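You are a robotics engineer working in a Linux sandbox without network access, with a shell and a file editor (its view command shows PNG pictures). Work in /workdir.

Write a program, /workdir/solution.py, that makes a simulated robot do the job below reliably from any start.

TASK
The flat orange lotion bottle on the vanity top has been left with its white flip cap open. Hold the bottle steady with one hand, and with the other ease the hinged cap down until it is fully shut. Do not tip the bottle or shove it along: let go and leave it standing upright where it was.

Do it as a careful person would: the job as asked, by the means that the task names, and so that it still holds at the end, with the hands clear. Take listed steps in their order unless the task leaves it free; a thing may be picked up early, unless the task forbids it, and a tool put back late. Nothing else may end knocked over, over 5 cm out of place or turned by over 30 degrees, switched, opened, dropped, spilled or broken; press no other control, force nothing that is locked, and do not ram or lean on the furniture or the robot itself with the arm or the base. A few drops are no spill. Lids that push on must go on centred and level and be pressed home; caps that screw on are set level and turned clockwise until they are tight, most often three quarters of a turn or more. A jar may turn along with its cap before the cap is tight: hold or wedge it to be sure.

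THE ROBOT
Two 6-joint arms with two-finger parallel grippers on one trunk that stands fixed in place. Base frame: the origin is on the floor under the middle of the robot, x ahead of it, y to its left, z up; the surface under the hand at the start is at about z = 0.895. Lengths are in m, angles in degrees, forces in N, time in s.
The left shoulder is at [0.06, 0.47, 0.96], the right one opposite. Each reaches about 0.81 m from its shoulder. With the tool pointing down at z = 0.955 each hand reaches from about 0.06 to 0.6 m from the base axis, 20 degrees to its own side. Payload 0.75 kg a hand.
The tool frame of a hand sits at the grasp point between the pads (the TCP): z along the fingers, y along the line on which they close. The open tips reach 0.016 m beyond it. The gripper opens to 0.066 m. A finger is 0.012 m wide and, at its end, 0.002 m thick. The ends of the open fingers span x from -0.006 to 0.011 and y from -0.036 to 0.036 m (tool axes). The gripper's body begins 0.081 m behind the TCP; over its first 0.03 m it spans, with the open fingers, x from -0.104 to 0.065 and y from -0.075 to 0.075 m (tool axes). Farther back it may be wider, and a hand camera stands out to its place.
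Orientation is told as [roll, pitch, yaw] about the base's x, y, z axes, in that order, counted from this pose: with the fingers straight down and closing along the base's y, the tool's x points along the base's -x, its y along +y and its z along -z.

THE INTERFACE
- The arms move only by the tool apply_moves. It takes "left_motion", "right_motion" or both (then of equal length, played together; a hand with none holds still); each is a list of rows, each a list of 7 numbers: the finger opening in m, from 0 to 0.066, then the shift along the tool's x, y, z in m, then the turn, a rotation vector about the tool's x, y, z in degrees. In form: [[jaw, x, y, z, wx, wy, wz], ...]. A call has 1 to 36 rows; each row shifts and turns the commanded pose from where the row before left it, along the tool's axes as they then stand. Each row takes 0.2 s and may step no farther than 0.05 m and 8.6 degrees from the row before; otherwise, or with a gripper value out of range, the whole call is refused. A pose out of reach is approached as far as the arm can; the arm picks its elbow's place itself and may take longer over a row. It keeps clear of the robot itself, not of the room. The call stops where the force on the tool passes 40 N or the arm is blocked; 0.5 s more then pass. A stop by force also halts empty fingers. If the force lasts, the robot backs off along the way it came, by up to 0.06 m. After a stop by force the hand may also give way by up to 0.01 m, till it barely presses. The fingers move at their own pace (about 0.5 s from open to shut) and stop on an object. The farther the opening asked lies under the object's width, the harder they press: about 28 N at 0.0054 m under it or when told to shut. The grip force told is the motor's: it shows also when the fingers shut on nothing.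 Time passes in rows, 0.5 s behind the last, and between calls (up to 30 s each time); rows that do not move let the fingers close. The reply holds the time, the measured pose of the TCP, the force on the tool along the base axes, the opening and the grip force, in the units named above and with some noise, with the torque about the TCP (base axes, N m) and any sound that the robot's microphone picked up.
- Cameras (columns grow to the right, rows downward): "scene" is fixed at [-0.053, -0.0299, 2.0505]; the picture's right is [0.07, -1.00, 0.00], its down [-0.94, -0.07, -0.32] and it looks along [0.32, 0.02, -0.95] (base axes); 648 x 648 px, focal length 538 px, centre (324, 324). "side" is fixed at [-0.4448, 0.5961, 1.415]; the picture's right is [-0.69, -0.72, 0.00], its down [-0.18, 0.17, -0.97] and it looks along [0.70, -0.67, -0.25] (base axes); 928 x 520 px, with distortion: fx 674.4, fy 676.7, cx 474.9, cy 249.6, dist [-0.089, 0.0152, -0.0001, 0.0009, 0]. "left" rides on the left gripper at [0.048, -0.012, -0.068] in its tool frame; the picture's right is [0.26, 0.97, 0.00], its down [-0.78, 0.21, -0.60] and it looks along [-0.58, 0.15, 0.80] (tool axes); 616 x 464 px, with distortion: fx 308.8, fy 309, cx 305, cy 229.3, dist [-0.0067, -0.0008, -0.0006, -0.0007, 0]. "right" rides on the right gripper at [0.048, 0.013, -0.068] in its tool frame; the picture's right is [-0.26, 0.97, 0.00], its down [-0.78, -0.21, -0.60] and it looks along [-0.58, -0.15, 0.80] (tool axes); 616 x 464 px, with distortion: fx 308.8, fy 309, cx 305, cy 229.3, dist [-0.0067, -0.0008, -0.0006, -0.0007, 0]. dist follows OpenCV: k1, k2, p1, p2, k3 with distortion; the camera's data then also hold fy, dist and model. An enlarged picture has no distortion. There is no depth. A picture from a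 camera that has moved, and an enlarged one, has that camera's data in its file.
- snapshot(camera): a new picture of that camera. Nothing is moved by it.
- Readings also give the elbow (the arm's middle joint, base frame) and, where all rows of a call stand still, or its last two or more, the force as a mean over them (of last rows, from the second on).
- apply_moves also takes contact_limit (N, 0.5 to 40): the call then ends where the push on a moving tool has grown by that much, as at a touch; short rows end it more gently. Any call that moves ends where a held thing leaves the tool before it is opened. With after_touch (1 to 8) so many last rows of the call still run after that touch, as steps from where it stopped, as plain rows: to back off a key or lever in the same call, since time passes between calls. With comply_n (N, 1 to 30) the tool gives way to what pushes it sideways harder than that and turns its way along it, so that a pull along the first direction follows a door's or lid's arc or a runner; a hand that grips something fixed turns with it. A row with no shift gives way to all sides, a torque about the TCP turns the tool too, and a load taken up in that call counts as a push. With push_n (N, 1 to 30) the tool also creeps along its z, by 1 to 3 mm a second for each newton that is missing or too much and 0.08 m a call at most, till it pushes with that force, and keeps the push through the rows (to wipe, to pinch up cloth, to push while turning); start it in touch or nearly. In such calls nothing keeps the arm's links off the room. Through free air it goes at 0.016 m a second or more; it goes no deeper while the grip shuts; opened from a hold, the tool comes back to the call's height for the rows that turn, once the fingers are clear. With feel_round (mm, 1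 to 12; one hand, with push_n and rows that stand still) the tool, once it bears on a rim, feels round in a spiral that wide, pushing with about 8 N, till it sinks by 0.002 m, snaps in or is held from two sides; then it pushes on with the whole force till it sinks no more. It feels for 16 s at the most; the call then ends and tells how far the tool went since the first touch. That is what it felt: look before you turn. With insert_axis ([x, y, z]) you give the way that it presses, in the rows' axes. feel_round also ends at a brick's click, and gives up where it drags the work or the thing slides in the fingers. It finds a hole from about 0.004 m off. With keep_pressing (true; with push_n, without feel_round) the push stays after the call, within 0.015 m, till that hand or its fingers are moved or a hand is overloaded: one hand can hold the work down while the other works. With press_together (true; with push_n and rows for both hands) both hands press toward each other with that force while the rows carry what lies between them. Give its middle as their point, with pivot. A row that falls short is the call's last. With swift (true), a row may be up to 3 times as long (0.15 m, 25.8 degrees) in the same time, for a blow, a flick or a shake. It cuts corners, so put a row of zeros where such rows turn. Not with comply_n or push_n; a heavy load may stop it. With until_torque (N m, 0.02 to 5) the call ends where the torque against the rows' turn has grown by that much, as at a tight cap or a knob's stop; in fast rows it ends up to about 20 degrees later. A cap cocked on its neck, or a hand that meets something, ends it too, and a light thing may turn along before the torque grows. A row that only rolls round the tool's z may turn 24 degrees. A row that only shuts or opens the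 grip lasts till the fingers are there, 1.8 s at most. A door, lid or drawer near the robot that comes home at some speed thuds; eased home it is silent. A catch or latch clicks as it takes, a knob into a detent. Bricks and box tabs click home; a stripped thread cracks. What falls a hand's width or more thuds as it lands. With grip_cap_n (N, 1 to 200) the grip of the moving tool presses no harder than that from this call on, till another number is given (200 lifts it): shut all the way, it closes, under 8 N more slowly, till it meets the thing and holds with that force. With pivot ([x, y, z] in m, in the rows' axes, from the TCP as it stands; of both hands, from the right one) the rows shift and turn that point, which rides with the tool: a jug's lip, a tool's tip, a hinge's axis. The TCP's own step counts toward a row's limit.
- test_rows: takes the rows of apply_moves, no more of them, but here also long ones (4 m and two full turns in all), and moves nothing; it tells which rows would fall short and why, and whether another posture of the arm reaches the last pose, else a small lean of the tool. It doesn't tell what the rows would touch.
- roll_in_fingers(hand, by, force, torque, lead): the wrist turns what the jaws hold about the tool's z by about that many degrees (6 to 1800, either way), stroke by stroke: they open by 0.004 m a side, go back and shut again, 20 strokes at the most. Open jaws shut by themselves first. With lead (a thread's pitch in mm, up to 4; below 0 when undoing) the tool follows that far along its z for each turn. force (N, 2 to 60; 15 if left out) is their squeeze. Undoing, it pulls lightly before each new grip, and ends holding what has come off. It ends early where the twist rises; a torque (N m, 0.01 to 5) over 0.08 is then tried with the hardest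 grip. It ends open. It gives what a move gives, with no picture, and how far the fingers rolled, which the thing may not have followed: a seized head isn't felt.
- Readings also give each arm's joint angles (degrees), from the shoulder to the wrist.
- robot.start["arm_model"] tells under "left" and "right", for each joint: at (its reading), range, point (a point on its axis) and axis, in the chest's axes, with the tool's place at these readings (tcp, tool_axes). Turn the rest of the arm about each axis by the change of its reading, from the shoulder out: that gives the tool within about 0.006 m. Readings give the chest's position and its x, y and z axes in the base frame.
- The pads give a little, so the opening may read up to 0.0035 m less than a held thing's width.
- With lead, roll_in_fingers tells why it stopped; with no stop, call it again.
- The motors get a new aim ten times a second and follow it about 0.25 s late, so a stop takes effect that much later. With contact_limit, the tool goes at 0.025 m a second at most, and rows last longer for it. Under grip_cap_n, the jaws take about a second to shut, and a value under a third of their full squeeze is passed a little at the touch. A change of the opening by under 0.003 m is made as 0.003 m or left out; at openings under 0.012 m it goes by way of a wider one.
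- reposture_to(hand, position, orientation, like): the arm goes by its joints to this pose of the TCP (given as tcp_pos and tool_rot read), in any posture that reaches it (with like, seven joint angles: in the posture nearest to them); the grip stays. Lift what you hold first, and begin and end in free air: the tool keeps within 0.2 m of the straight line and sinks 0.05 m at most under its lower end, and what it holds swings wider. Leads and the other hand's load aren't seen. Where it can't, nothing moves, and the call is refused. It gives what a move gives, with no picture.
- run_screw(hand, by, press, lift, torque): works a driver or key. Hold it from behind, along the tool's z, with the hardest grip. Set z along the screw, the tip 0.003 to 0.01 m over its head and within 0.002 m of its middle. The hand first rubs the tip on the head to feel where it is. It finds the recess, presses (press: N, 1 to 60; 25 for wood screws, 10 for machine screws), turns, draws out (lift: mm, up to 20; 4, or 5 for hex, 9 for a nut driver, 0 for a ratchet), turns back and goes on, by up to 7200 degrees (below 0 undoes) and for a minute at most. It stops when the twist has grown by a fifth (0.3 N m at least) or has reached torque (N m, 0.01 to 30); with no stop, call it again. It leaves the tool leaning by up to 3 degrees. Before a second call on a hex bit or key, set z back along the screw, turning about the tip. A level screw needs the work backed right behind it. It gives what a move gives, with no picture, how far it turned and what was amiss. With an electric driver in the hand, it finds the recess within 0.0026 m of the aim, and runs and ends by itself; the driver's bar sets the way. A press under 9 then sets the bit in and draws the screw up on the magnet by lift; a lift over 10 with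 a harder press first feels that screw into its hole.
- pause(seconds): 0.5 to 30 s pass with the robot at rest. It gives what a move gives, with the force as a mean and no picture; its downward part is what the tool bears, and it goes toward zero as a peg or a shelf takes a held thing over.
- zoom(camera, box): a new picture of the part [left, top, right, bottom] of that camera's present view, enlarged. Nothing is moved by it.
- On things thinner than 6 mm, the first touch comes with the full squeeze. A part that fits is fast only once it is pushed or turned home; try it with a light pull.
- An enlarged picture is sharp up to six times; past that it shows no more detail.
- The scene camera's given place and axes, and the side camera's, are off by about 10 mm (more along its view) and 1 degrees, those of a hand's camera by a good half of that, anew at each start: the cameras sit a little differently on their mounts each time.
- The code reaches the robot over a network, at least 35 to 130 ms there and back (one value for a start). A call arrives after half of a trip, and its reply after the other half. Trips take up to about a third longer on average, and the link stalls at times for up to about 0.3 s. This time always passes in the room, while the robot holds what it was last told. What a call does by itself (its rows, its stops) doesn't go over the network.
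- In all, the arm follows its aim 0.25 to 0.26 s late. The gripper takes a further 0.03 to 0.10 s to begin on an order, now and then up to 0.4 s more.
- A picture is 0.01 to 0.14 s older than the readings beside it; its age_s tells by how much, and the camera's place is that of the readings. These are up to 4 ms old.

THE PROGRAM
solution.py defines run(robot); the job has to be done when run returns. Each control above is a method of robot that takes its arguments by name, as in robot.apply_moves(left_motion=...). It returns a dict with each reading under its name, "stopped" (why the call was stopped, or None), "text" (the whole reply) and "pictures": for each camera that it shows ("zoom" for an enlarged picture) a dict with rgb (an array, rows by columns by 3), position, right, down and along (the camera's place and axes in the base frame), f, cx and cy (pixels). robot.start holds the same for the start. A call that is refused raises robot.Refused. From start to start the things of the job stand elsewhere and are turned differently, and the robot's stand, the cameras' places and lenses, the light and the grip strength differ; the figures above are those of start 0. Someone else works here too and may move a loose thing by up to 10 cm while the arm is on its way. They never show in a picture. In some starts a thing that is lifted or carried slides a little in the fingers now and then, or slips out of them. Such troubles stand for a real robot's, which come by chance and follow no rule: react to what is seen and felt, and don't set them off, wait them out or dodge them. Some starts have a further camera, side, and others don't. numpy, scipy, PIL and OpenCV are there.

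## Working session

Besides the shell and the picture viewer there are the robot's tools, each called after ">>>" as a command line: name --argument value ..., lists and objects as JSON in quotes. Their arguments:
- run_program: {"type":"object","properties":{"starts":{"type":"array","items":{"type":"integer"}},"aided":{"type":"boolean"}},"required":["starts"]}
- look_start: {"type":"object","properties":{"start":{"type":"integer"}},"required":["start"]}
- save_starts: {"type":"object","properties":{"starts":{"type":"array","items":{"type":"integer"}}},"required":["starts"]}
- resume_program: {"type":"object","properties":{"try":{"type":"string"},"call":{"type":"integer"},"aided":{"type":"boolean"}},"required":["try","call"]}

Start 0 reads:
clock: 0.0
left_tcp_pos: [0.3001, 0.4699, 1.158]
left_tool_rot: [0.1, 0.5, 0.1]
left_wrist_force: [1.0, -0.7, 0.0]
left_ft_torque: [0.05, -0.02, -0.03]
left_grip_width: 0.0661
left_gripper_force: 0.0
left_joint angles: [0.1, -19.2, 0.0, 90.8, -0.1, 108.9, 0.1]
left_elbow: [0.017, 0.4699, 1.2631]
right_tcp_pos: [0.3006, -0.4706, 1.158]
right_tool_rot: [-0.1, 0.3, 0.1]
right_wrist_force: [0.7, 0.9, 0.2]
right_ft_torque: [0.02, -0.01, -0.01]
right_grip_width: 0.0661
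right_gripper_force: 0.1
right_joint angles: [-0.1, -19.3, 0.0, 90.8, -0.1, 108.9, -0.2]
right_elbow: [0.0169, -0.47, 1.263]
chest position: [0.0, -0.0001, 0.9599]
chest axes: [[1.0, 0.0, 0.0], [0.0, 1.0, 0.0], [0.0, 0.0, 1.0]]
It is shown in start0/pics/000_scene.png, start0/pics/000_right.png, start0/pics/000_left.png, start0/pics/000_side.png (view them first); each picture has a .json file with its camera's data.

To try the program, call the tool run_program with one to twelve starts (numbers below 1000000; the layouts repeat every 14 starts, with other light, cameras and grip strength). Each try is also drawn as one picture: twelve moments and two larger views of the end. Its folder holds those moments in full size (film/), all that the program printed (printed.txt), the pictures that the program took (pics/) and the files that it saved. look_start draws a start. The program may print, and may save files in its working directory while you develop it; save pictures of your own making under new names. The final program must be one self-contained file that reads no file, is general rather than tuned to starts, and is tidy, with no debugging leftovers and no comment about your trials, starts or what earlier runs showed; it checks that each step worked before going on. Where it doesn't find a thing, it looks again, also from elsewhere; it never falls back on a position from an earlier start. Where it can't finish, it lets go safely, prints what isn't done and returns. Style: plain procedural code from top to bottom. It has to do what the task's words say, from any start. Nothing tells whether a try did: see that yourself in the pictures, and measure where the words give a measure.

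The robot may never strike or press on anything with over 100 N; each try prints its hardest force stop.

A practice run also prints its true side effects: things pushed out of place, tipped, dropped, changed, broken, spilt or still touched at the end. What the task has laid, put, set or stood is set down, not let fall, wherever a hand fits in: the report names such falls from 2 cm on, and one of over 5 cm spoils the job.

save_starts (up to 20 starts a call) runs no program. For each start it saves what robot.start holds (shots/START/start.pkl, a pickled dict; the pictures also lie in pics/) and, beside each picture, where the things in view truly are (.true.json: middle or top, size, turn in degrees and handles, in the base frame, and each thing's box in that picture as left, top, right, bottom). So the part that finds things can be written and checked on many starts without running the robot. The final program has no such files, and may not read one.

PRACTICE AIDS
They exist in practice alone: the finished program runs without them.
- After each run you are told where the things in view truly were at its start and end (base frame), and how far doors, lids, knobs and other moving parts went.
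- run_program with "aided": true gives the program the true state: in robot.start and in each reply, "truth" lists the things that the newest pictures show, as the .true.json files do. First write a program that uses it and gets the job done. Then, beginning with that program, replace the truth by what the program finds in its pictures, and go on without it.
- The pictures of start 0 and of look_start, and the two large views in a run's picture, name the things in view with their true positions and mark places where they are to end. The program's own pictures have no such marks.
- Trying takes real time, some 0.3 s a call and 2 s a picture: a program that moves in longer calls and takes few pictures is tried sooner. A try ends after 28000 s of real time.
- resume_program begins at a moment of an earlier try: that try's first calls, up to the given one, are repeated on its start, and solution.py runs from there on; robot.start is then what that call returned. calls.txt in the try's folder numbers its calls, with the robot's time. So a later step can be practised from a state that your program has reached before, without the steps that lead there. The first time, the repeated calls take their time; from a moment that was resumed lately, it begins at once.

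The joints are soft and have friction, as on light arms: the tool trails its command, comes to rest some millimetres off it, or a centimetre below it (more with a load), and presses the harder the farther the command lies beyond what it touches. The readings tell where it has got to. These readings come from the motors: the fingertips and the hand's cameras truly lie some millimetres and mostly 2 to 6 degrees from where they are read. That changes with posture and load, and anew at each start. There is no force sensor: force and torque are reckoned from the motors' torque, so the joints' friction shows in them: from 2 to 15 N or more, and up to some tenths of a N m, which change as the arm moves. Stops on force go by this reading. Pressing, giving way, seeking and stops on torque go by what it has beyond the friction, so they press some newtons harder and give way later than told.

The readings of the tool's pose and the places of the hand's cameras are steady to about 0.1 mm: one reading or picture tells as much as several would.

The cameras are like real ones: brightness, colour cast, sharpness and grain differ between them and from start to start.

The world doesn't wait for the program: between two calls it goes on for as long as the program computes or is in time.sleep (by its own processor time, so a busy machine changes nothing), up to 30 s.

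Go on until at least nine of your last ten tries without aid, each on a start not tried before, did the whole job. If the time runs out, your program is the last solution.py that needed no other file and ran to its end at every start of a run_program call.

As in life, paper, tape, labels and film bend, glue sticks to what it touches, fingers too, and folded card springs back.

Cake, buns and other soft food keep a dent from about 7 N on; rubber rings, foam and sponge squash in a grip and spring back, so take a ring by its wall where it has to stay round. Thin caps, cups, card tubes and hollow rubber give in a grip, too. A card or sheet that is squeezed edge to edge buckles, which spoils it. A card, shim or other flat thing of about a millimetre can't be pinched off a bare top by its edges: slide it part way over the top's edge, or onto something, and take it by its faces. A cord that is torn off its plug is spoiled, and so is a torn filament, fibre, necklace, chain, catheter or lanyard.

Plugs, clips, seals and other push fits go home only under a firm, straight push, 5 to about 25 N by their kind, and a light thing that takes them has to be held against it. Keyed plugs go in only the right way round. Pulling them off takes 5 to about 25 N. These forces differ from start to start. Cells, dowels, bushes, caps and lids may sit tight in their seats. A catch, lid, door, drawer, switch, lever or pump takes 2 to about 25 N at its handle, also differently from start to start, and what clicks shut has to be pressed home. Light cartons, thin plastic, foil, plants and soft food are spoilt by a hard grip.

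```bash
cd /workdir; ls -laR . | head -50; for f in start0/pics/*.json; do echo $f; cat $f; echo; done; nproc; free -g; python3 -c "import cv2, scipy, numpy, sys; print(cv2.__version__, scipy.__version__, numpy.__version__, sys.version)"
```

```text
.:
total 16
drwxr-xr-x  4 agent agent 4096 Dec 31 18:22 .
drwxr-xr-x 22 root  root  4096 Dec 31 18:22 ..
drwxr-xr-x  2 agent agent 4096 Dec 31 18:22 pics
drwxr-xr-x  3 agent agent 4096 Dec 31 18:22 start0

./pics:
total 8
drwxr-xr-x 2 agent agent 4096 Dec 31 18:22 .
drwxr-xr-x 4 agent agent 4096 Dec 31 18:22 ..

./start0:
total 12
drwxr-xr-x 3 agent agent 4096 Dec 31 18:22 .
drwxr-xr-x 4 agent agent 4096 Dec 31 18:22 ..
drwxr-xr-x 2 agent agent 4096 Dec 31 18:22 pics

./start0/pics:
total 2188
drwxr-xr-x 2 agent agent   4096 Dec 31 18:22 .
drwxr-xr-x 3 agent agent   4096 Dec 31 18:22 ..
-rw-r--r-- 1 agent agent    278 Jan  1  1970 000_left.json
-rw-r--r-- 1 agent agent 432149 Jan  1  1970 000_left.png
-rw-r--r-- 1 agent agent    282 Jan  1  1970 000_right.json
-rw-r--r-- 1 agent agent 437596 Jan  1  1970 000_right.png
-rw-r--r-- 1 agent agent    199 Jan  1  1970 000_scene.json
-rw-r--r-- 1 agent agent 639278 Jan  1  1970 000_scene.png
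-rw-r--r-- 1 agent agent    273 Jan  1  1970 000_side.json
-rw-r--r-- 1 agent agent 696863 Jan  1  1970 000_side.png
start0/pics/000_left.json
{"position": [0.2526, 0.4568, 1.2265], "right": [-0.2563, 0.9666, 0.0027], "down": [0.7803, 0.2052, 0.5907], "along": [0.5705, 0.1536, -0.8068], "f": 308.8, "cx": 305.0, "cy": 229.3, "fy": 309.0, "dist": [-0.0067, -0.0008, -0.0006, -0.0007, 0], "model": "radial", "age_s": 0.07}
start0/pics/000_right.json
{"position": [0.2529, -0.4583, 1.2262], "right": [0.2558, 0.9667, -0.0023], "down": [0.7789, -0.2048, 0.5928], "along": [0.5726, -0.1534, -0.8054], "f": 308.8, "cx": 305.0, "cy": 229.3, "fy": 309.0, "dist": [-0.0067, -0.0008, -0.0006, -0.0007, 0], "model": "radial", "age_s": 0.066}
start0/pics/000_scene.json
{"position": [-0.053, -0.0299, 2.0505], "right": [0.0706, -0.9975, 0.0], "down": [-0.9435, -0.0667, -0.3246], "along": [0.3238, 0.0229, -0.9459], "f": 537.5, "cx": 324.0, "cy": 324.0, "age_s": 0.081}
start0/pics/000_side.json
{"position": [-0.4448, 0.5961, 1.415], "right": [-0.6924, -0.7215, 0.0], "down": [-0.1782, 0.171, -0.969], "along": [0.6991, -0.671, -0.247], "f": 674.4, "cx": 474.9, "cy": 249.6, "fy": 676.7, "dist": [-0.089, 0.0152, -0.0001, 0.0009, 0], "model": "radial", "age_s": 0.069}
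2
               total        used        free      shared  buff/cache   available
Mem:               3           0           3           0           0           3
Swap:              0           0           0
4.12.0 1.16.1 2.3.5 3.13.15 (main, Aug  5 2026, 12:25:43) [GCC 15.3.0]
```

View /workdir/start0/pics/000_scene.png

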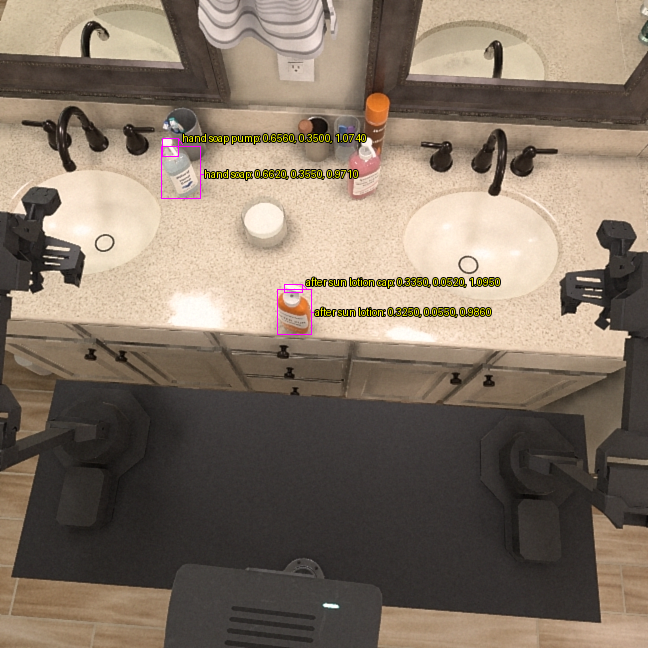

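View /workdir/start0/pics/000_right.png

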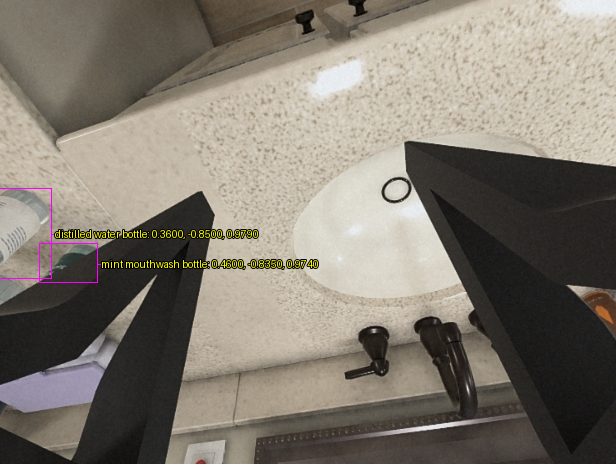

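View /workdir/start0/pics/000_left.png

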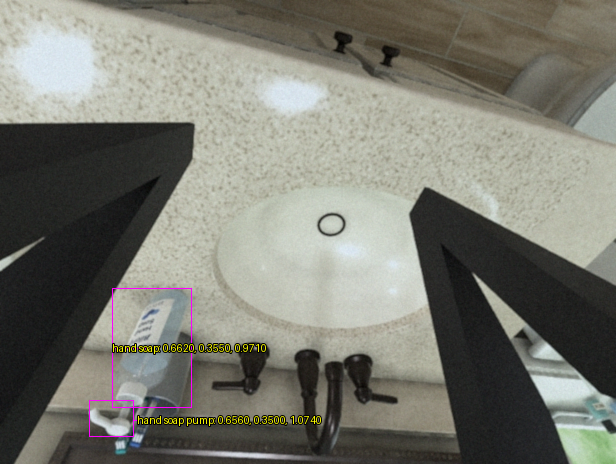

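View /workdir/start0/pics/000_side.png

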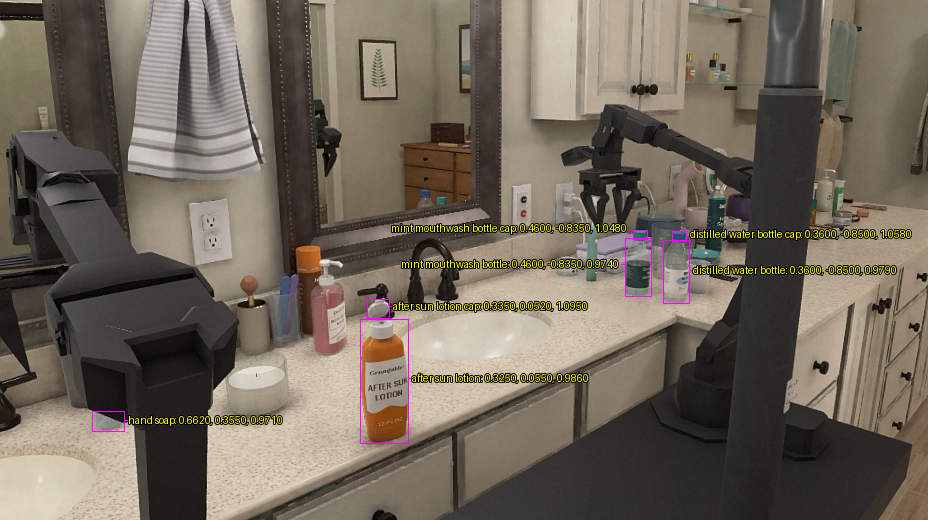

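>>> save_starts --starts '[0,1,2,3,4,5,6,7,8,9,10,11,12,13,14,15,16,17,18,19]'

```text
shots/0: start.pkl, pics/000_scene.true.json, pics/000_right.true.json, pics/000_left.true.json, pics/000_side.true.json
shots/1: start.pkl, pics/000_scene.true.json, pics/000_right.true.json, pics/000_left.true.json, pics/000_side.true.json
shots/2: start.pkl, pics/000_scene.true.json, pics/000_right.true.json, pics/000_left.true.json, pics/000_side.true.json
shots/3: start.pkl, pics/000_scene.true.json, pics/000_right.true.json, pics/000_left.true.json, pics/000_side.true.json
shots/4: start.pkl, pics/000_scene.true.json, pics/000_right.true.json, pics/000_left.true.json, pics/000_side.true.json
shots/5: start.pkl, pics/000_scene.true.json, pics/000_right.true.json, pics/000_left.true.json, pics/000_side.true.json
shots/6: start.pkl, pics/000_scene.true.json, pics/000_right.true.json, pics/000_left.true.json, pics/000_side.true.json
shots/7: start.pkl, pics/000_scene.true.json, pics/000_right.true.json, pics/000_left.true.json, pics/000_side.true.json
shots/8: start.pkl, pics/000_scene.true.json, pics/000_right.true.json, pics/000_left.true.json, pics/000_side.true.json
shots/9: start.pkl, pics/000_scene.true.json, pics/000_right.true.json, pics/000_left.true.json, pics/000_side.true.json
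shots/10: start.pkl, pics/000_scene.true.json, pics/000_right.true.json, pics/000_left.true.json, pics/000_side.true.json
shots/11: start.pkl, pics/000_scene.true.json, pics/000_right.true.json, pics/000_left.true.json, pics/000_side.true.json
shots/12: start.pkl, pics/000_scene.true.json, pics/000_right.true.json, pics/000_left.true.json, pics/000_side.true.json
shots/13: start.pkl, pics/000_scene.true.json, pics/000_right.true.json, pics/000_left.true.json, pics/000_side.true.json
shots/14: start.pkl, pics/000_scene.true.json, pics/000_right.true.json, pics/000_left.true.json, pics/000_side.true.json
shots/15: start.pkl, pics/000_scene.true.json, pics/000_right.true.json, pics/000_left.true.json, pics/000_side.true.json
shots/16: start.pkl, pics/000_scene.true.json, pics/000_right.true.json, pics/000_left.true.json, pics/000_side.true.json
shots/17: start.pkl, pics/000_scene.true.json, pics/000_right.true.json, pics/000_left.true.json, pics/000_side.true.json
shots/18: start.pkl, pics/000_scene.true.json, pics/000_right.true.json, pics/000_left.true.json, pics/000_side.true.json
shots/19: start.pkl, pics/000_scene.true.json, pics/000_right.true.json, pics/000_left.true.json, pics/000_side.true.json
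```

```bash
cd /workdir; ls shots/0 shots/0/pics; cat shots/0/pics/000_scene.true.json; echo; python3 -c "
import pickle
d=pickle.load(open('shots/0/start.pkl','rb'))
for k,v in d.items():
    if k=='pictures':
        for c,p in v.items(): print(c,{a:(b.shape if a=='rgb' else b) for a,b in p.items()})
    else: print(k,':',v)
"
```

```text
shots/0:
pics
start.pkl

shots/0/pics:
000_left.json
000_left.png
000_left.true.json
000_right.json
000_right.png
000_right.true.json
000_scene.json
000_scene.png
000_scene.true.json
000_side.json
000_side.png
000_side.true.json
{"time_s": 0.0, "things": [{"name": "after sun lotion", "centre": [0.325, 0.055, 0.986], "size": [0.07, 0.041, 0.182], "yaw": -105.0, "tilt": 0, "foot_top_z": [0.895, 1.077], "box": [277, 289, 311, 334]}, {"name": "after sun lotion cap", "centre": [0.335, 0.052, 1.095], "handles": [[0.327, 0.054, 1.111]], "moves": "turns", "axis": [0.26, 0.97, 0.0], "pivot": [0.341, 0.051, 1.078], "now": 60.0, "shut_open": [0.0, 125.0], "box": [284, 284, 302, 292]}, {"name": "hand soap pump", "centre": [0.656, 0.35, 1.074], "moves": "slides", "axis": [0.0, 0.0, -1.0], "now": -0.0, "shut_open": [0.0, 0.014], "box": [162, 138, 178, 156]}, {"name": "distilled water bottle cap", "centre": [0.36, -0.85, 1.058], "size": [0.032, 0.032, 0.016], "yaw": -90.0, "tilt": 0, "foot_top_z": [1.05, 1.066]}, {"name": "mint mouthwash bottle cap", "centre": [0.46, -0.835, 1.048], "size": [0.032, 0.032, 0.016], "yaw": -80.0, "tilt": 0, "foot_top_z": [1.04, 1.056]}, {"name": "hand soap", "centre": [0.662, 0.355, 0.971], "size": [0.062, 0.043, 0.152], "yaw": -50.0, "tilt": 0, "foot_top_z": [0.895, 1.047], "box": [161, 146, 200, 198]}, {"name": "distilled water bottle", "centre": [0.36, -0.85, 0.979], "size": [0.056, 0.056, 0.168], "yaw": -90.0, "tilt":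 0, "foot_top_z": [0.895, 1.063]}, {"name": "mint mouthwash bottle", "centre": [0.46, -0.835, 0.974], "size": [0.06, 0.06, 0.158], "yaw": -80.0, "tilt": 0, "foot_top_z": [0.895, 1.053]}]}
stopped : None
text : clock: 0.0
left_tcp_pos: [0.3001, 0.4699, 1.158]
left_tool_rot: [0.1, 0.5, 0.1]
left_wrist_force: [1.0, -0.7, 0.0]
left_ft_torque: [0.05, -0.02, -0.03]
left_grip_width: 0.0661
left_gripper_force: 0.0
left_joint angles: [0.1, -19.2, 0.0, 90.8, -0.1, 108.9, 0.1]
left_elbow: [0.017, 0.4699, 1.2631]
right_tcp_pos: [0.3006, -0.4706, 1.158]
right_tool_rot: [-0.1, 0.3, 0.1]
right_wrist_force: [0.7, 0.9, 0.2]
right_ft_torque: [0.02, -0.01, -0.01]
right_grip_width: 0.0661
right_gripper_force: 0.1
right_joint angles: [-0.1, -19.3, 0.0, 90.8, -0.1, 108.9, -0.2]
right_elbow: [0.0169, -0.47, 1.263]
chest position: [0.0, -0.0001, 0.9599]
chest axes: [[1.0, 0.0, 0.0], [0.0, 1.0, 0.0], [0.0, 0.0, 1.0]]
clock : 0.0
left_tcp_pos : [0.3001, 0.4699, 1.158]
left_tool_rot : [0.1, 0.5, 0.1]
left_wrist_force : [1.0, -0.7, 0.0]
left_ft_torque : [0.05, -0.02, -0.03]
left_grip_width : 0.0661
left_gripper_force : 0.0
left_joint angles : [0.1, -19.2, 0.0, 90.8, -0.1, 108.9, 0.1]
left_elbow : [0.017, 0.4699, 1.2631]
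right_tcp_pos : [0.3006, -0.4706, 1.158]
right_tool_rot : [-0.1, 0.3, 0.1]
right_wrist_force : [0.7, 0.9, 0.2]
right_ft_torque : [0.02, -0.01, -0.01]
right_grip_width : 0.0661
right_gripper_force : 0.1
right_joint angles : [-0.1, -19.3, 0.0, 90.8, -0.1, 108.9, -0.2]
right_elbow : [0.0169, -0.47, 1.263]
chest position : [0.0, -0.0001, 0.9599]
chest axes : [[1.0, 0.0, 0.0], [0.0, 1.0, 0.0], [0.0, 0.0, 1.0]]
scene {'position': array([-0.053 , -0.0299,  2.0505]), 'right': array([ 0.0706, -0.9975,  0.    ]), 'down': array([-0.9435, -0.0667, -0.3246]), 'along': array([ 0.3238,  0.0229, -0.9459]), 'f': 537.5, 'cx': 324.0, 'cy': 324.0, 'age_s': 0.081, 'rgb': (648, 648, 3)}
right {'position': array([ 0.2529, -0.4583,  1.2262]), 'right': array([ 0.2558,  0.9667, -0.0023]), 'down': array([ 0.7789, -0.2048,  0.5928]), 'along': array([ 0.5726, -0.1534, -0.8054]), 'f': 308.8, 'cx': 305.0, 'cy': 229.3, 'fy': 309.0, 'dist': array([-0.0067, -0.0008, -0.0006, -0.0007,  0.    ]), 'model': 'radial', 'age_s': 0.066, 'rgb': (464, 616, 3)}
left {'position': array([0.2526, 0.4568, 1.2265]), 'right': array([-0.2563,  0.9666,  0.0027]), 'down': array([0.7803, 0.2052, 0.5907]), 'along': array([ 0.5705,  0.1536, -0.8068]), 'f': 308.8, 'cx': 305.0, 'cy': 229.3, 'fy': 309.0, 'dist': array([-0.0067, -0.0008, -0.0006, -0.0007,  0.    ]), 'model': 'radial', 'age_s': 0.07, 'rgb': (464, 616, 3)}
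side {'position': array([-0.4448,  0.5961,  1.415 ]), 'right': array([-0.6924, -0.7215,  0.    ]), 'down': array([-0.1782,  0.171 , -0.969 ]), 'along': array([ 0.6991, -0.671 , -0.247 ]), 'f': 674.4, 'cx': 474.9, 'cy': 249.6, 'fy': 676.7, 'dist': array([-0.089 ,  0.0152, -0.0001,  0.0009,  0.    ]), 'model': 'radial', 'age_s': 0.069, 'rgb': (520, 928, 3)}
arm_model : {'left': {'at': [0.09, -19.22, 0.0, 90.83, -0.05, 108.93, 0.11], 'range': [[-175.0, 175.0], [-104.0, 70.0], [0.0, 0.0], [2.0, 178.0], [-175.0, 175.0], [-105.0, 126.0], [-175.0, 175.0]], 'point': [[0.06, 0.47, -0.0481], [0.06, 0.47, 0.0], [0.06, 0.47, 0.0], [0.0175, 0.4701, 0.3029], [0.2072, 0.4698, 0.366], [0.3021, 0.4696, 0.3975], [0.3011, 0.4697, 0.2928]], 'axis': [[0.0, 0.0, -1.0], [0.0016, 1.0, 0.0], [0.0, 0.0, 0.0], [0.0016, 1.0, 0.0], [-0.9489, 0.0015, -0.3155], [0.0013, 1.0, 0.0009], [0.0094, -0.0009, 1.0]], 'slides': [False, False, False, False, False, False, False], 'tcp': [0.3003, 0.4698, 0.1978], 'tool_axes': [[-1.0, -0.0014, 0.0086], [-0.0014, 1.0, 0.0009], [-0.0086, 0.0009, -1.0]]}, 'right': {'at': [-0.06, -19.26, 0.0, 90.79, -0.06, 108.86, -0.19], 'range': [[-175.0, 175.0], [-104.0, 70.0], [0.0, 0.0], [2.0, 178.0], [-175.0, 175.0], [-105.0, 126.0], [-175.0, 175.0]], 'point': [[0.06, -0.47, -0.048], [0.06, -0.47, 0.0], [0.06, -0.47, 0.0], [0.0173, -0.47, 0.3029], [0.207, -0.4701, 0.3662], [0.3018, -0.4702, 0.3979], [0.3011, -0.4703, 0.2931]], 'axis': [[0.0, 0.0, 1.0], [0.001, 1.0, 0.0], [0.0, 0.0, 0.0], [0.001, 1.0, 0.0], [0.9485, -0.0009, 0.3168], [0.0013, 1.0, -0.0009], [-0.0068, -0.0009, -1.0]], 'slides': [False, False, False, False, False, False, False], 'tcp': [0.3006, -0.4704, 0.1981], 'tool_axes': [[-1.0, -0.0012, 0.006], [-0.0012, 1.0, -0.0009], [-0.006, -0.0009, -1.0]]}}
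```

```bash
cd /workdir; python3 -c "
import pickle,json
for s in range(20):
    d=pickle.load(open(f'shots/{s}/start.pkl','rb'))
    t=json.load(open(f'shots/{s}/pics/000_scene.true.json'))
    print(s, list(d['pictures']), d['left_tcp_pos'], d['right_tcp_pos'], d['pictures']['scene']['position'], d['pictures']['scene']['f'], d['pictures'].get('side',{}).get('position'))
    tt = t if isinstance(t,list) else t.get('things',t)
    for o in tt:
        if 'lotion' in json.dumps(o): print('    ',o)
"
```

```text
0 ['scene', 'right', 'left', 'side'] [0.3001, 0.4699, 1.158] [0.3006, -0.4706, 1.158] [-0.053  -0.0299  2.0505] 537.5 [-0.4448  0.5961  1.415 ]
     {'name': 'after sun lotion', 'centre': [0.325, 0.055, 0.986], 'size': [0.07, 0.041, 0.182], 'yaw': -105.0, 'tilt': 0, 'foot_top_z': [0.895, 1.077], 'box': [277, 289, 311, 334]}
     {'name': 'after sun lotion cap', 'centre': [0.335, 0.052, 1.095], 'handles': [[0.327, 0.054, 1.111]], 'moves': 'turns', 'axis': [0.26, 0.97, 0.0], 'pivot': [0.341, 0.051, 1.078], 'now': 60.0, 'shut_open': [0.0, 125.0], 'box': [284, 284, 302, 292]}
1 ['scene', 'right', 'left', 'side'] [0.3003, 0.4694, 1.1586] [0.3008, -0.4699, 1.1579] [ 0.4217 -0.0299  2.0678] 890.2 [0.5409 0.8302 1.4295]
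     {'name': 'after sun lotion', 'centre': [0.401, -0.03, 0.986], 'size': [0.07, 0.041, 0.182], 'yaw': -110.0, 'tilt': 0, 'foot_top_z': [0.895, 1.077], 'box': [287, 444, 345, 483]}
     {'name': 'after sun lotion cap', 'centre': [0.411, -0.034, 1.095], 'handles': [[0.403, -0.031, 1.111]], 'moves': 'turns', 'axis': [0.35, 0.94, 0.0], 'pivot': [0.416, -0.036, 1.078], 'now': 60.0, 'shut_open': [0.0, 125.0], 'box': [298, 460, 329, 481]}
2 ['scene', 'right', 'left', 'side'] [0.3, 0.4706, 1.1583] [0.3007, -0.4698, 1.1582] [0.5924 0.0578 2.0391] 528.6 [0.4687 0.8533 1.4377]
     {'name': 'after sun lotion', 'centre': [0.452, 0.028, 0.986], 'size': [0.07, 0.041, 0.182], 'yaw': -70.0, 'tilt': 0, 'foot_top_z': [0.895, 1.077], 'box': [306, 399, 341, 428]}
     {'name': 'after sun lotion cap', 'centre': [0.462, 0.032, 1.095], 'handles': [[0.454, 0.029, 1.111]], 'moves': 'turns', 'axis': [-0.34, 0.94, 0.0], 'pivot': [0.468, 0.034, 1.078], 'now': 60.0, 'shut_open': [0.0, 125.0], 'box': [316, 405, 334, 419]}
3 ['scene', 'right', 'left', 'side'] [0.3005, 0.4702, 1.1578] [0.3005, -0.4704, 1.1586] [0.0191 0.0044 2.023 ] 509.6 [-0.6259 -0.7845  1.3812]
     {'name': 'after sun lotion', 'centre': [0.45, -0.082, 0.986], 'size': [0.07, 0.041, 0.182], 'yaw': -76.0, 'tilt': 0, 'foot_top_z': [0.895, 1.077], 'box': [344, 309, 377, 355]}
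     {'name': 'after sun lotion cap', 'centre': [0.46, -0.079, 1.095], 'handles': [[0.452, -0.081, 1.111]], 'moves': 'turns', 'axis': [-0.24, 0.97, 0.0], 'pivot': [0.466, -0.078, 1.078], 'now': 60.0, 'shut_open': [0.0, 125.0], 'box': [354, 304, 370, 310]}
4 ['scene', 'right', 'left', 'side'] [0.3003, 0.4698, 1.158] [0.3006, -0.47, 1.158] [ 0.4272 -0.0082  2.0717] 890.2 [0.5144 0.8445 1.4161]
     {'name': 'after sun lotion', 'centre': [0.399, 0.012, 0.986], 'size': [0.07, 0.041, 0.182], 'yaw': 168.0, 'tilt': 0, 'foot_top_z': [0.895, 1.077], 'box': [308, 415, 342, 473]}
     {'name': 'after sun lotion cap', 'centre': [0.397, 0.002, 1.095], 'handles': [[0.399, 0.01, 1.111]], 'moves': 'turns', 'axis': [0.98, -0.21, 0.0], 'pivot': [0.395, -0.004, 1.078], 'now': 60.0, 'shut_open': [0.0, 125.0], 'box': [308, 425, 327, 455]}
5 ['scene', 'right', 'left', 'side'] [0.3004, 0.4704, 1.1581] [0.3005, -0.4702, 1.1584] [ 0.6291 -0.1346  2.0699] 890.2 [0.8367 0.7948 1.4306]
     {'name': 'after sun lotion', 'centre': [0.56, 0.01, 0.986], 'size': [0.07, 0.041, 0.182], 'yaw': -68.0, 'tilt': 0, 'foot_top_z': [0.895, 1.077], 'box': [407, 441, 473, 481]}
     {'name': 'after sun lotion cap', 'centre': [0.57, 0.014, 1.095], 'handles': [[0.562, 0.011, 1.111]], 'moves': 'turns', 'axis': [-0.37, 0.93, 0.0], 'pivot': [0.575, 0.016, 1.078], 'now': 60.0, 'shut_open': [0.0, 125.0], 'box': [441, 456, 471, 478]}
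6 ['scene', 'right', 'left', 'side'] [0.3004, 0.4698, 1.1576] [0.3006, -0.4703, 1.1584] [0.5263 0.1034 2.0376] 890.2 [-0.2017 -0.6907  1.5287]
     {'name': 'after sun lotion', 'centre': [0.388, 0.011, 0.986], 'size': [0.07, 0.041, 0.182], 'yaw': -81.0, 'tilt': 0, 'foot_top_z': [0.895, 1.077], 'box': [275, 449, 334, 503]}
     {'name': 'after sun lotion cap', 'centre': [0.399, 0.013, 1.095], 'handles': [[0.39, 0.011, 1.111]], 'moves': 'turns', 'axis': [-0.15, 0.99, 0.0], 'pivot': [0.404, 0.013, 1.078], 'now': 60.0, 'shut_open': [0.0, 125.0], 'box': [283, 458, 314, 483]}
7 ['scene', 'right', 'left', 'side'] [0.3002, 0.4697, 1.158] [0.2834, -0.2133, 1.2188] [-0.0334  0.2198  1.911 ] 633.8 [-0.3791 -0.3229  1.4006]
     {'name': 'after sun lotion', 'centre': [0.333, -0.05, 0.986], 'size': [0.07, 0.041, 0.182], 'yaw': 74.0, 'tilt': 0, 'foot_top_z': [0.895, 1.077], 'box': [401, 298, 451, 363]}
     {'name': 'after sun lotion cap', 'centre': [0.323, -0.047, 1.095], 'handles': [[0.331, -0.049, 1.111]], 'moves': 'turns', 'axis': [-0.27, -0.96, 0.0], 'pivot': [0.317, -0.046, 1.078], 'now': 60.0, 'shut_open': [0.0, 125.0], 'box': [426, 297, 449, 319]}
8 ['scene', 'right', 'left', 'side'] [0.3, 0.47, 1.1583] [0.2999, -0.4702, 1.1582] [ 0.7542 -0.0453  2.0379] 551.5 [0.5468 0.8654 1.4774]
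     {'name': 'after sun lotion', 'centre': [0.543, -0.008, 0.986], 'size': [0.07, 0.041, 0.182], 'yaw': -25.0, 'tilt': 0, 'foot_top_z': [0.895, 1.077], 'box': [335, 398, 361, 444]}
     {'name': 'after sun lotion cap', 'centre': [0.548, 0.002, 1.095], 'handles': [[0.544, -0.006, 1.111]], 'moves': 'turns', 'axis': [-0.9, 0.43, 0.0], 'pivot': [0.55, 0.007, 1.078], 'now': 60.0, 'shut_open': [0.0, 125.0], 'box': [349, 401, 362, 420]}
9 ['scene', 'right', 'left', 'side'] [0.3001, 0.4699, 1.1579] [0.3003, -0.4703, 1.1581] [ 0.0099 -0.0998  2.0224] 531.4 [0.5971 0.79   1.5166]
     {'name': 'after sun lotion', 'centre': [0.416, -0.023, 0.986], 'size': [0.07, 0.041, 0.182], 'yaw': 158.0, 'tilt': 0, 'foot_top_z': [0.895, 1.077], 'box': [322, 288, 351, 339]}
     {'name': 'after sun lotion cap', 'centre': [0.412, -0.033, 1.095], 'handles': [[0.415, -0.025, 1.111]], 'moves': 'turns', 'axis': [0.93, -0.38, 0.0], 'pivot': [0.41, -0.038, 1.078], 'now': 60.0, 'shut_open': [0.0, 125.0], 'box': [336, 286, 350, 304]}
10 ['scene', 'right', 'left', 'side'] [0.3002, 0.4698, 1.158] [0.3008, -0.47, 1.1587] [0.5829 0.1952 2.0424] 890.2 [0.7808 0.7814 1.4243]
     {'name': 'after sun lotion', 'centre': [0.485, 0.017, 0.986], 'size': [0.07, 0.041, 0.182], 'yaw': 151.0, 'tilt': 0, 'foot_top_z': [0.895, 1.077], 'box': [231, 420, 291, 477]}
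     {'name': 'after sun lotion cap', 'centre': [0.48, 0.008, 1.095], 'handles': [[0.484, 0.015, 1.111]], 'moves': 'turns', 'axis': [0.87, -0.49, 0.0], 'pivot': [0.477, 0.003, 1.078], 'now': 60.0, 'shut_open': [0.0, 125.0], 'box': [237, 412, 267, 430]}
11 ['scene', 'right', 'left', 'side'] [0.3006, 0.47, 1.1582] [0.3004, -0.47, 1.1581] [0.0185 0.1487 2.0314] 804.1 [0.4993 0.8507 1.4047]
     {'name': 'after sun lotion', 'centre': [0.384, -0.055, 0.986], 'size': [0.07, 0.041, 0.182], 'yaw': -172.0, 'tilt': 0, 'foot_top_z': [0.895, 1.077], 'box': [461, 279, 511, 353]}
     {'name': 'after sun lotion cap', 'centre': [0.385, -0.066, 1.095], 'handles': [[0.384, -0.057, 1.111]], 'moves': 'turns', 'axis': [0.99, 0.14, 0.0], 'pivot': [0.386, -0.071, 1.078], 'now': 60.0, 'shut_open': [0.0, 125.0], 'box': [506, 274, 518, 301]}
12 ['scene', 'right', 'left', 'side'] [0.3004, 0.4697, 1.1584] [0.3007, -0.4703, 1.1578] [0.537  0.0186 2.0683] 890.2 [ 0.7258 -0.7979  1.4213]
     {'name': 'after sun lotion', 'centre': [0.472, -0.013, 0.986], 'size': [0.07, 0.041, 0.182], 'yaw': 10.0, 'tilt': 0, 'foot_top_z': [0.895, 1.077], 'box': [314, 481, 362, 540]}
     {'name': 'after sun lotion cap', 'centre': [0.47, -0.002, 1.095], 'handles': [[0.472, -0.011, 1.111]], 'moves': 'turns', 'axis': [-0.98, -0.18, 0.0], 'pivot': [0.469, 0.003, 1.078], 'now': 60.0, 'shut_open': [0.0, 125.0], 'box': [337, 495, 360, 524]}
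13 ['scene', 'right', 'left', 'side'] [0.3002, 0.4704, 1.1578] [0.3007, -0.4695, 1.1579] [ 0.0514 -0.0068  2.0352] 511.3 [0.4791 0.8489 1.4399]
     {'name': 'after sun lotion', 'centre': [0.438, -0.044, 0.986], 'size': [0.07, 0.041, 0.182], 'yaw': -39.0, 'tilt': 0, 'foot_top_z': [0.895, 1.077], 'box': [339, 295, 367, 342]}
     {'name': 'after sun lotion cap', 'centre': [0.445, -0.036, 1.095], 'handles': [[0.439, -0.042, 1.111]], 'moves': 'turns', 'axis': [-0.77, 0.63, 0.0], 'pivot': [0.448, -0.031, 1.078], 'now': 60.0, 'shut_open': [0.0, 125.0], 'box': [344, 289, 358, 302]}
14 ['scene', 'right', 'left', 'side'] [0.2774, 0.221, 1.2182] [0.3007, -0.4706, 1.1583] [-0.0301 -0.1738  1.9288] 624.2 [-0.2737  0.4854  1.3349]
     {'name': 'after sun lotion', 'centre': [0.325, 0.055, 0.986], 'size': [0.07, 0.041, 0.182], 'yaw': -105.0, 'tilt': 0, 'foot_top_z': [0.895, 1.077], 'box': [203, 275, 251, 339]}
     {'name': 'after sun lotion cap', 'centre': [0.335, 0.052, 1.095], 'handles': [[0.327, 0.054, 1.111]], 'moves': 'turns', 'axis': [0.26, 0.97, 0.0], 'pivot': [0.341, 0.051, 1.078], 'now': 60.0, 'shut_open': [0.0, 125.0], 'box': [209, 267, 231, 279]}
15 ['scene', 'right', 'left', 'side'] [0.3002, 0.4696, 1.1586] [0.3007, -0.4698, 1.1578] [6.3800e-01 3.0000e-04 2.0065e+00] 511.7 [0.5824 0.8188 1.4211]
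     {'name': 'after sun lotion', 'centre': [0.401, -0.03, 0.986], 'size': [0.07, 0.041, 0.182], 'yaw': -110.0, 'tilt': 0, 'foot_top_z': [0.895, 1.077], 'box': [292, 400, 328, 440]}
     {'name': 'after sun lotion cap', 'centre': [0.411, -0.034, 1.095], 'handles': [[0.403, -0.031, 1.111]], 'moves': 'turns', 'axis': [0.35, 0.94, 0.0], 'pivot': [0.416, -0.036, 1.078], 'now': 60.0, 'shut_open': [0.0, 125.0], 'box': [297, 403, 315, 420]}
16 ['scene', 'right', 'left', 'side'] [0.3004, 0.4704, 1.158] [0.3009, -0.4698, 1.1583] [ 0.1093 -0.0576  2.0489] 890.2 [ 0.095  -0.8403  1.4168]
     {'name': 'after sun lotion', 'centre': [0.452, 0.028, 0.986], 'size': [0.07, 0.041, 0.182], 'yaw': -70.0, 'tilt': 0, 'foot_top_z': [0.895, 1.077], 'box': [311, 268, 366, 336]}
     {'name': 'after sun lotion cap', 'centre': [0.462, 0.032, 1.095], 'handles': [[0.454, 0.029, 1.111]], 'moves': 'turns', 'axis': [-0.34, 0.94, 0.0], 'pivot': [0.468, 0.034, 1.078], 'now': 60.0, 'shut_open': [0.0, 125.0], 'box': [326, 259, 355, 268]}
17 ['scene', 'right', 'left', 'side'] [0.3001, 0.4701, 1.1576] [0.3003, -0.4702, 1.1586] [0.3411 0.179  2.0608] 890.2 [-0.6581 -0.6838  1.5316]
     {'name': 'after sun lotion', 'centre': [0.45, -0.082, 0.986], 'size': [0.07, 0.041, 0.182], 'yaw': -76.0, 'tilt': 0, 'foot_top_z': [0.895, 1.077], 'box': [194, 320, 236, 393]}
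     {'name': 'after sun lotion cap', 'centre': [0.46, -0.079, 1.095], 'handles': [[0.452, -0.081, 1.111]], 'moves': 'turns', 'axis': [-0.24, 0.97, 0.0], 'pivot': [0.466, -0.078, 1.078], 'now': 60.0, 'shut_open': [0.0, 125.0], 'box': [184, 322, 201, 351]}
18 ['scene', 'right', 'left', 'side'] [0.3005, 0.47, 1.1579] [0.3004, -0.47, 1.158] [ 0.5159 -0.0211  2.0538] 890.2 [0.5244 0.853  1.3733]
     {'name': 'after sun lotion', 'centre': [0.399, 0.012, 0.986], 'size': [0.07, 0.041, 0.182], 'yaw': 168.0, 'tilt': 0, 'foot_top_z': [0.895, 1.077], 'box': [327, 422, 362, 486]}
     {'name': 'after sun lotion cap', 'centre': [0.397, 0.002, 1.095], 'handles': [[0.399, 0.01, 1.111]], 'moves': 'turns', 'axis': [0.98, -0.21, 0.0], 'pivot': [0.395, -0.004, 1.078], 'now': 60.0, 'shut_open': [0.0, 125.0], 'box': [326, 427, 346, 459]}
19 ['scene', 'right', 'left', 'side'] [0.3005, 0.4703, 1.1581] [0.3004, -0.4702, 1.1585] [0.6954 0.2645 2.0229] 843.4 [1.1018 1.4906 1.5521]
     {'name': 'after sun lotion', 'centre': [0.56, 0.01, 0.986], 'size': [0.07, 0.041, 0.182], 'yaw': -68.0, 'tilt': 0, 'foot_top_z': [0.895, 1.077], 'box': [107, 443, 179, 499]}
     {'name': 'after sun lotion cap', 'centre': [0.57, 0.014, 1.095], 'handles': [[0.562, 0.011, 1.111]], 'moves': 'turns', 'axis': [-0.37, 0.93, 0.0], 'pivot': [0.575, 0.016, 1.078], 'now': 60.0, 'shut_open': [0.0, 125.0], 'box': [109, 451, 140, 476]}
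```

```bash
cd /workdir; mkdir -p dev; cat > dev/sheet.py <<'E'
import pickle,json,cv2,numpy as np,sys
def load(s): return pickle.load(open(f'shots/{s}/start.pkl','rb'))
ims=[];cr=[];cs=[]
for s in range(20):
    d=load(s); im=d['pictures']['scene']['rgb']
    a=cv2.resize(im,(324,324),interpolation=cv2.INTER_AREA); cv2.putText(a,str(s),(5,20),0,.7,(255,255,0),2); ims.append(a)
    for cam,L in (('scene',cr),('side',cs)):
        im=d['pictures'][cam]['rgb']
        t=json.load(open(f'shots/{s}/pics/000_{cam}.true.json'))['things']
        b=[o for o in t if o['name']=='after sun lotion'][0].get('box') if any(o['name']=='after sun lotion' for o in t) else None
        if b is None: L.append(np.zeros((300,300,3),np.uint8)); continue
        cx,cy=(b[0]+b[2])/2,(b[1]+b[3])/2; r=max(b[2]-b[0],b[3]-b[1])*0.8
        M=np.array([[150/r,0,150-cx*150/r],[0,150/r,150-cy*150/r]])
        a=cv2.warpAffine(im,M,(300,300),flags=cv2.INTER_CUBIC); cv2.putText(a,str(s),(5,20),0,.7,(255,255,0),2); L.append(a)
for n,L in (('all',ims),('crop',cr),('side',cs)):
    cv2.imwrite(f'dev/sheet_{n}.png',np.vstack([np.hstack(L[i:i+5]) for i in range(0,20,5)])[:,:,::-1])
E
python3 dev/sheet.py
```

```text
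(no output)
```

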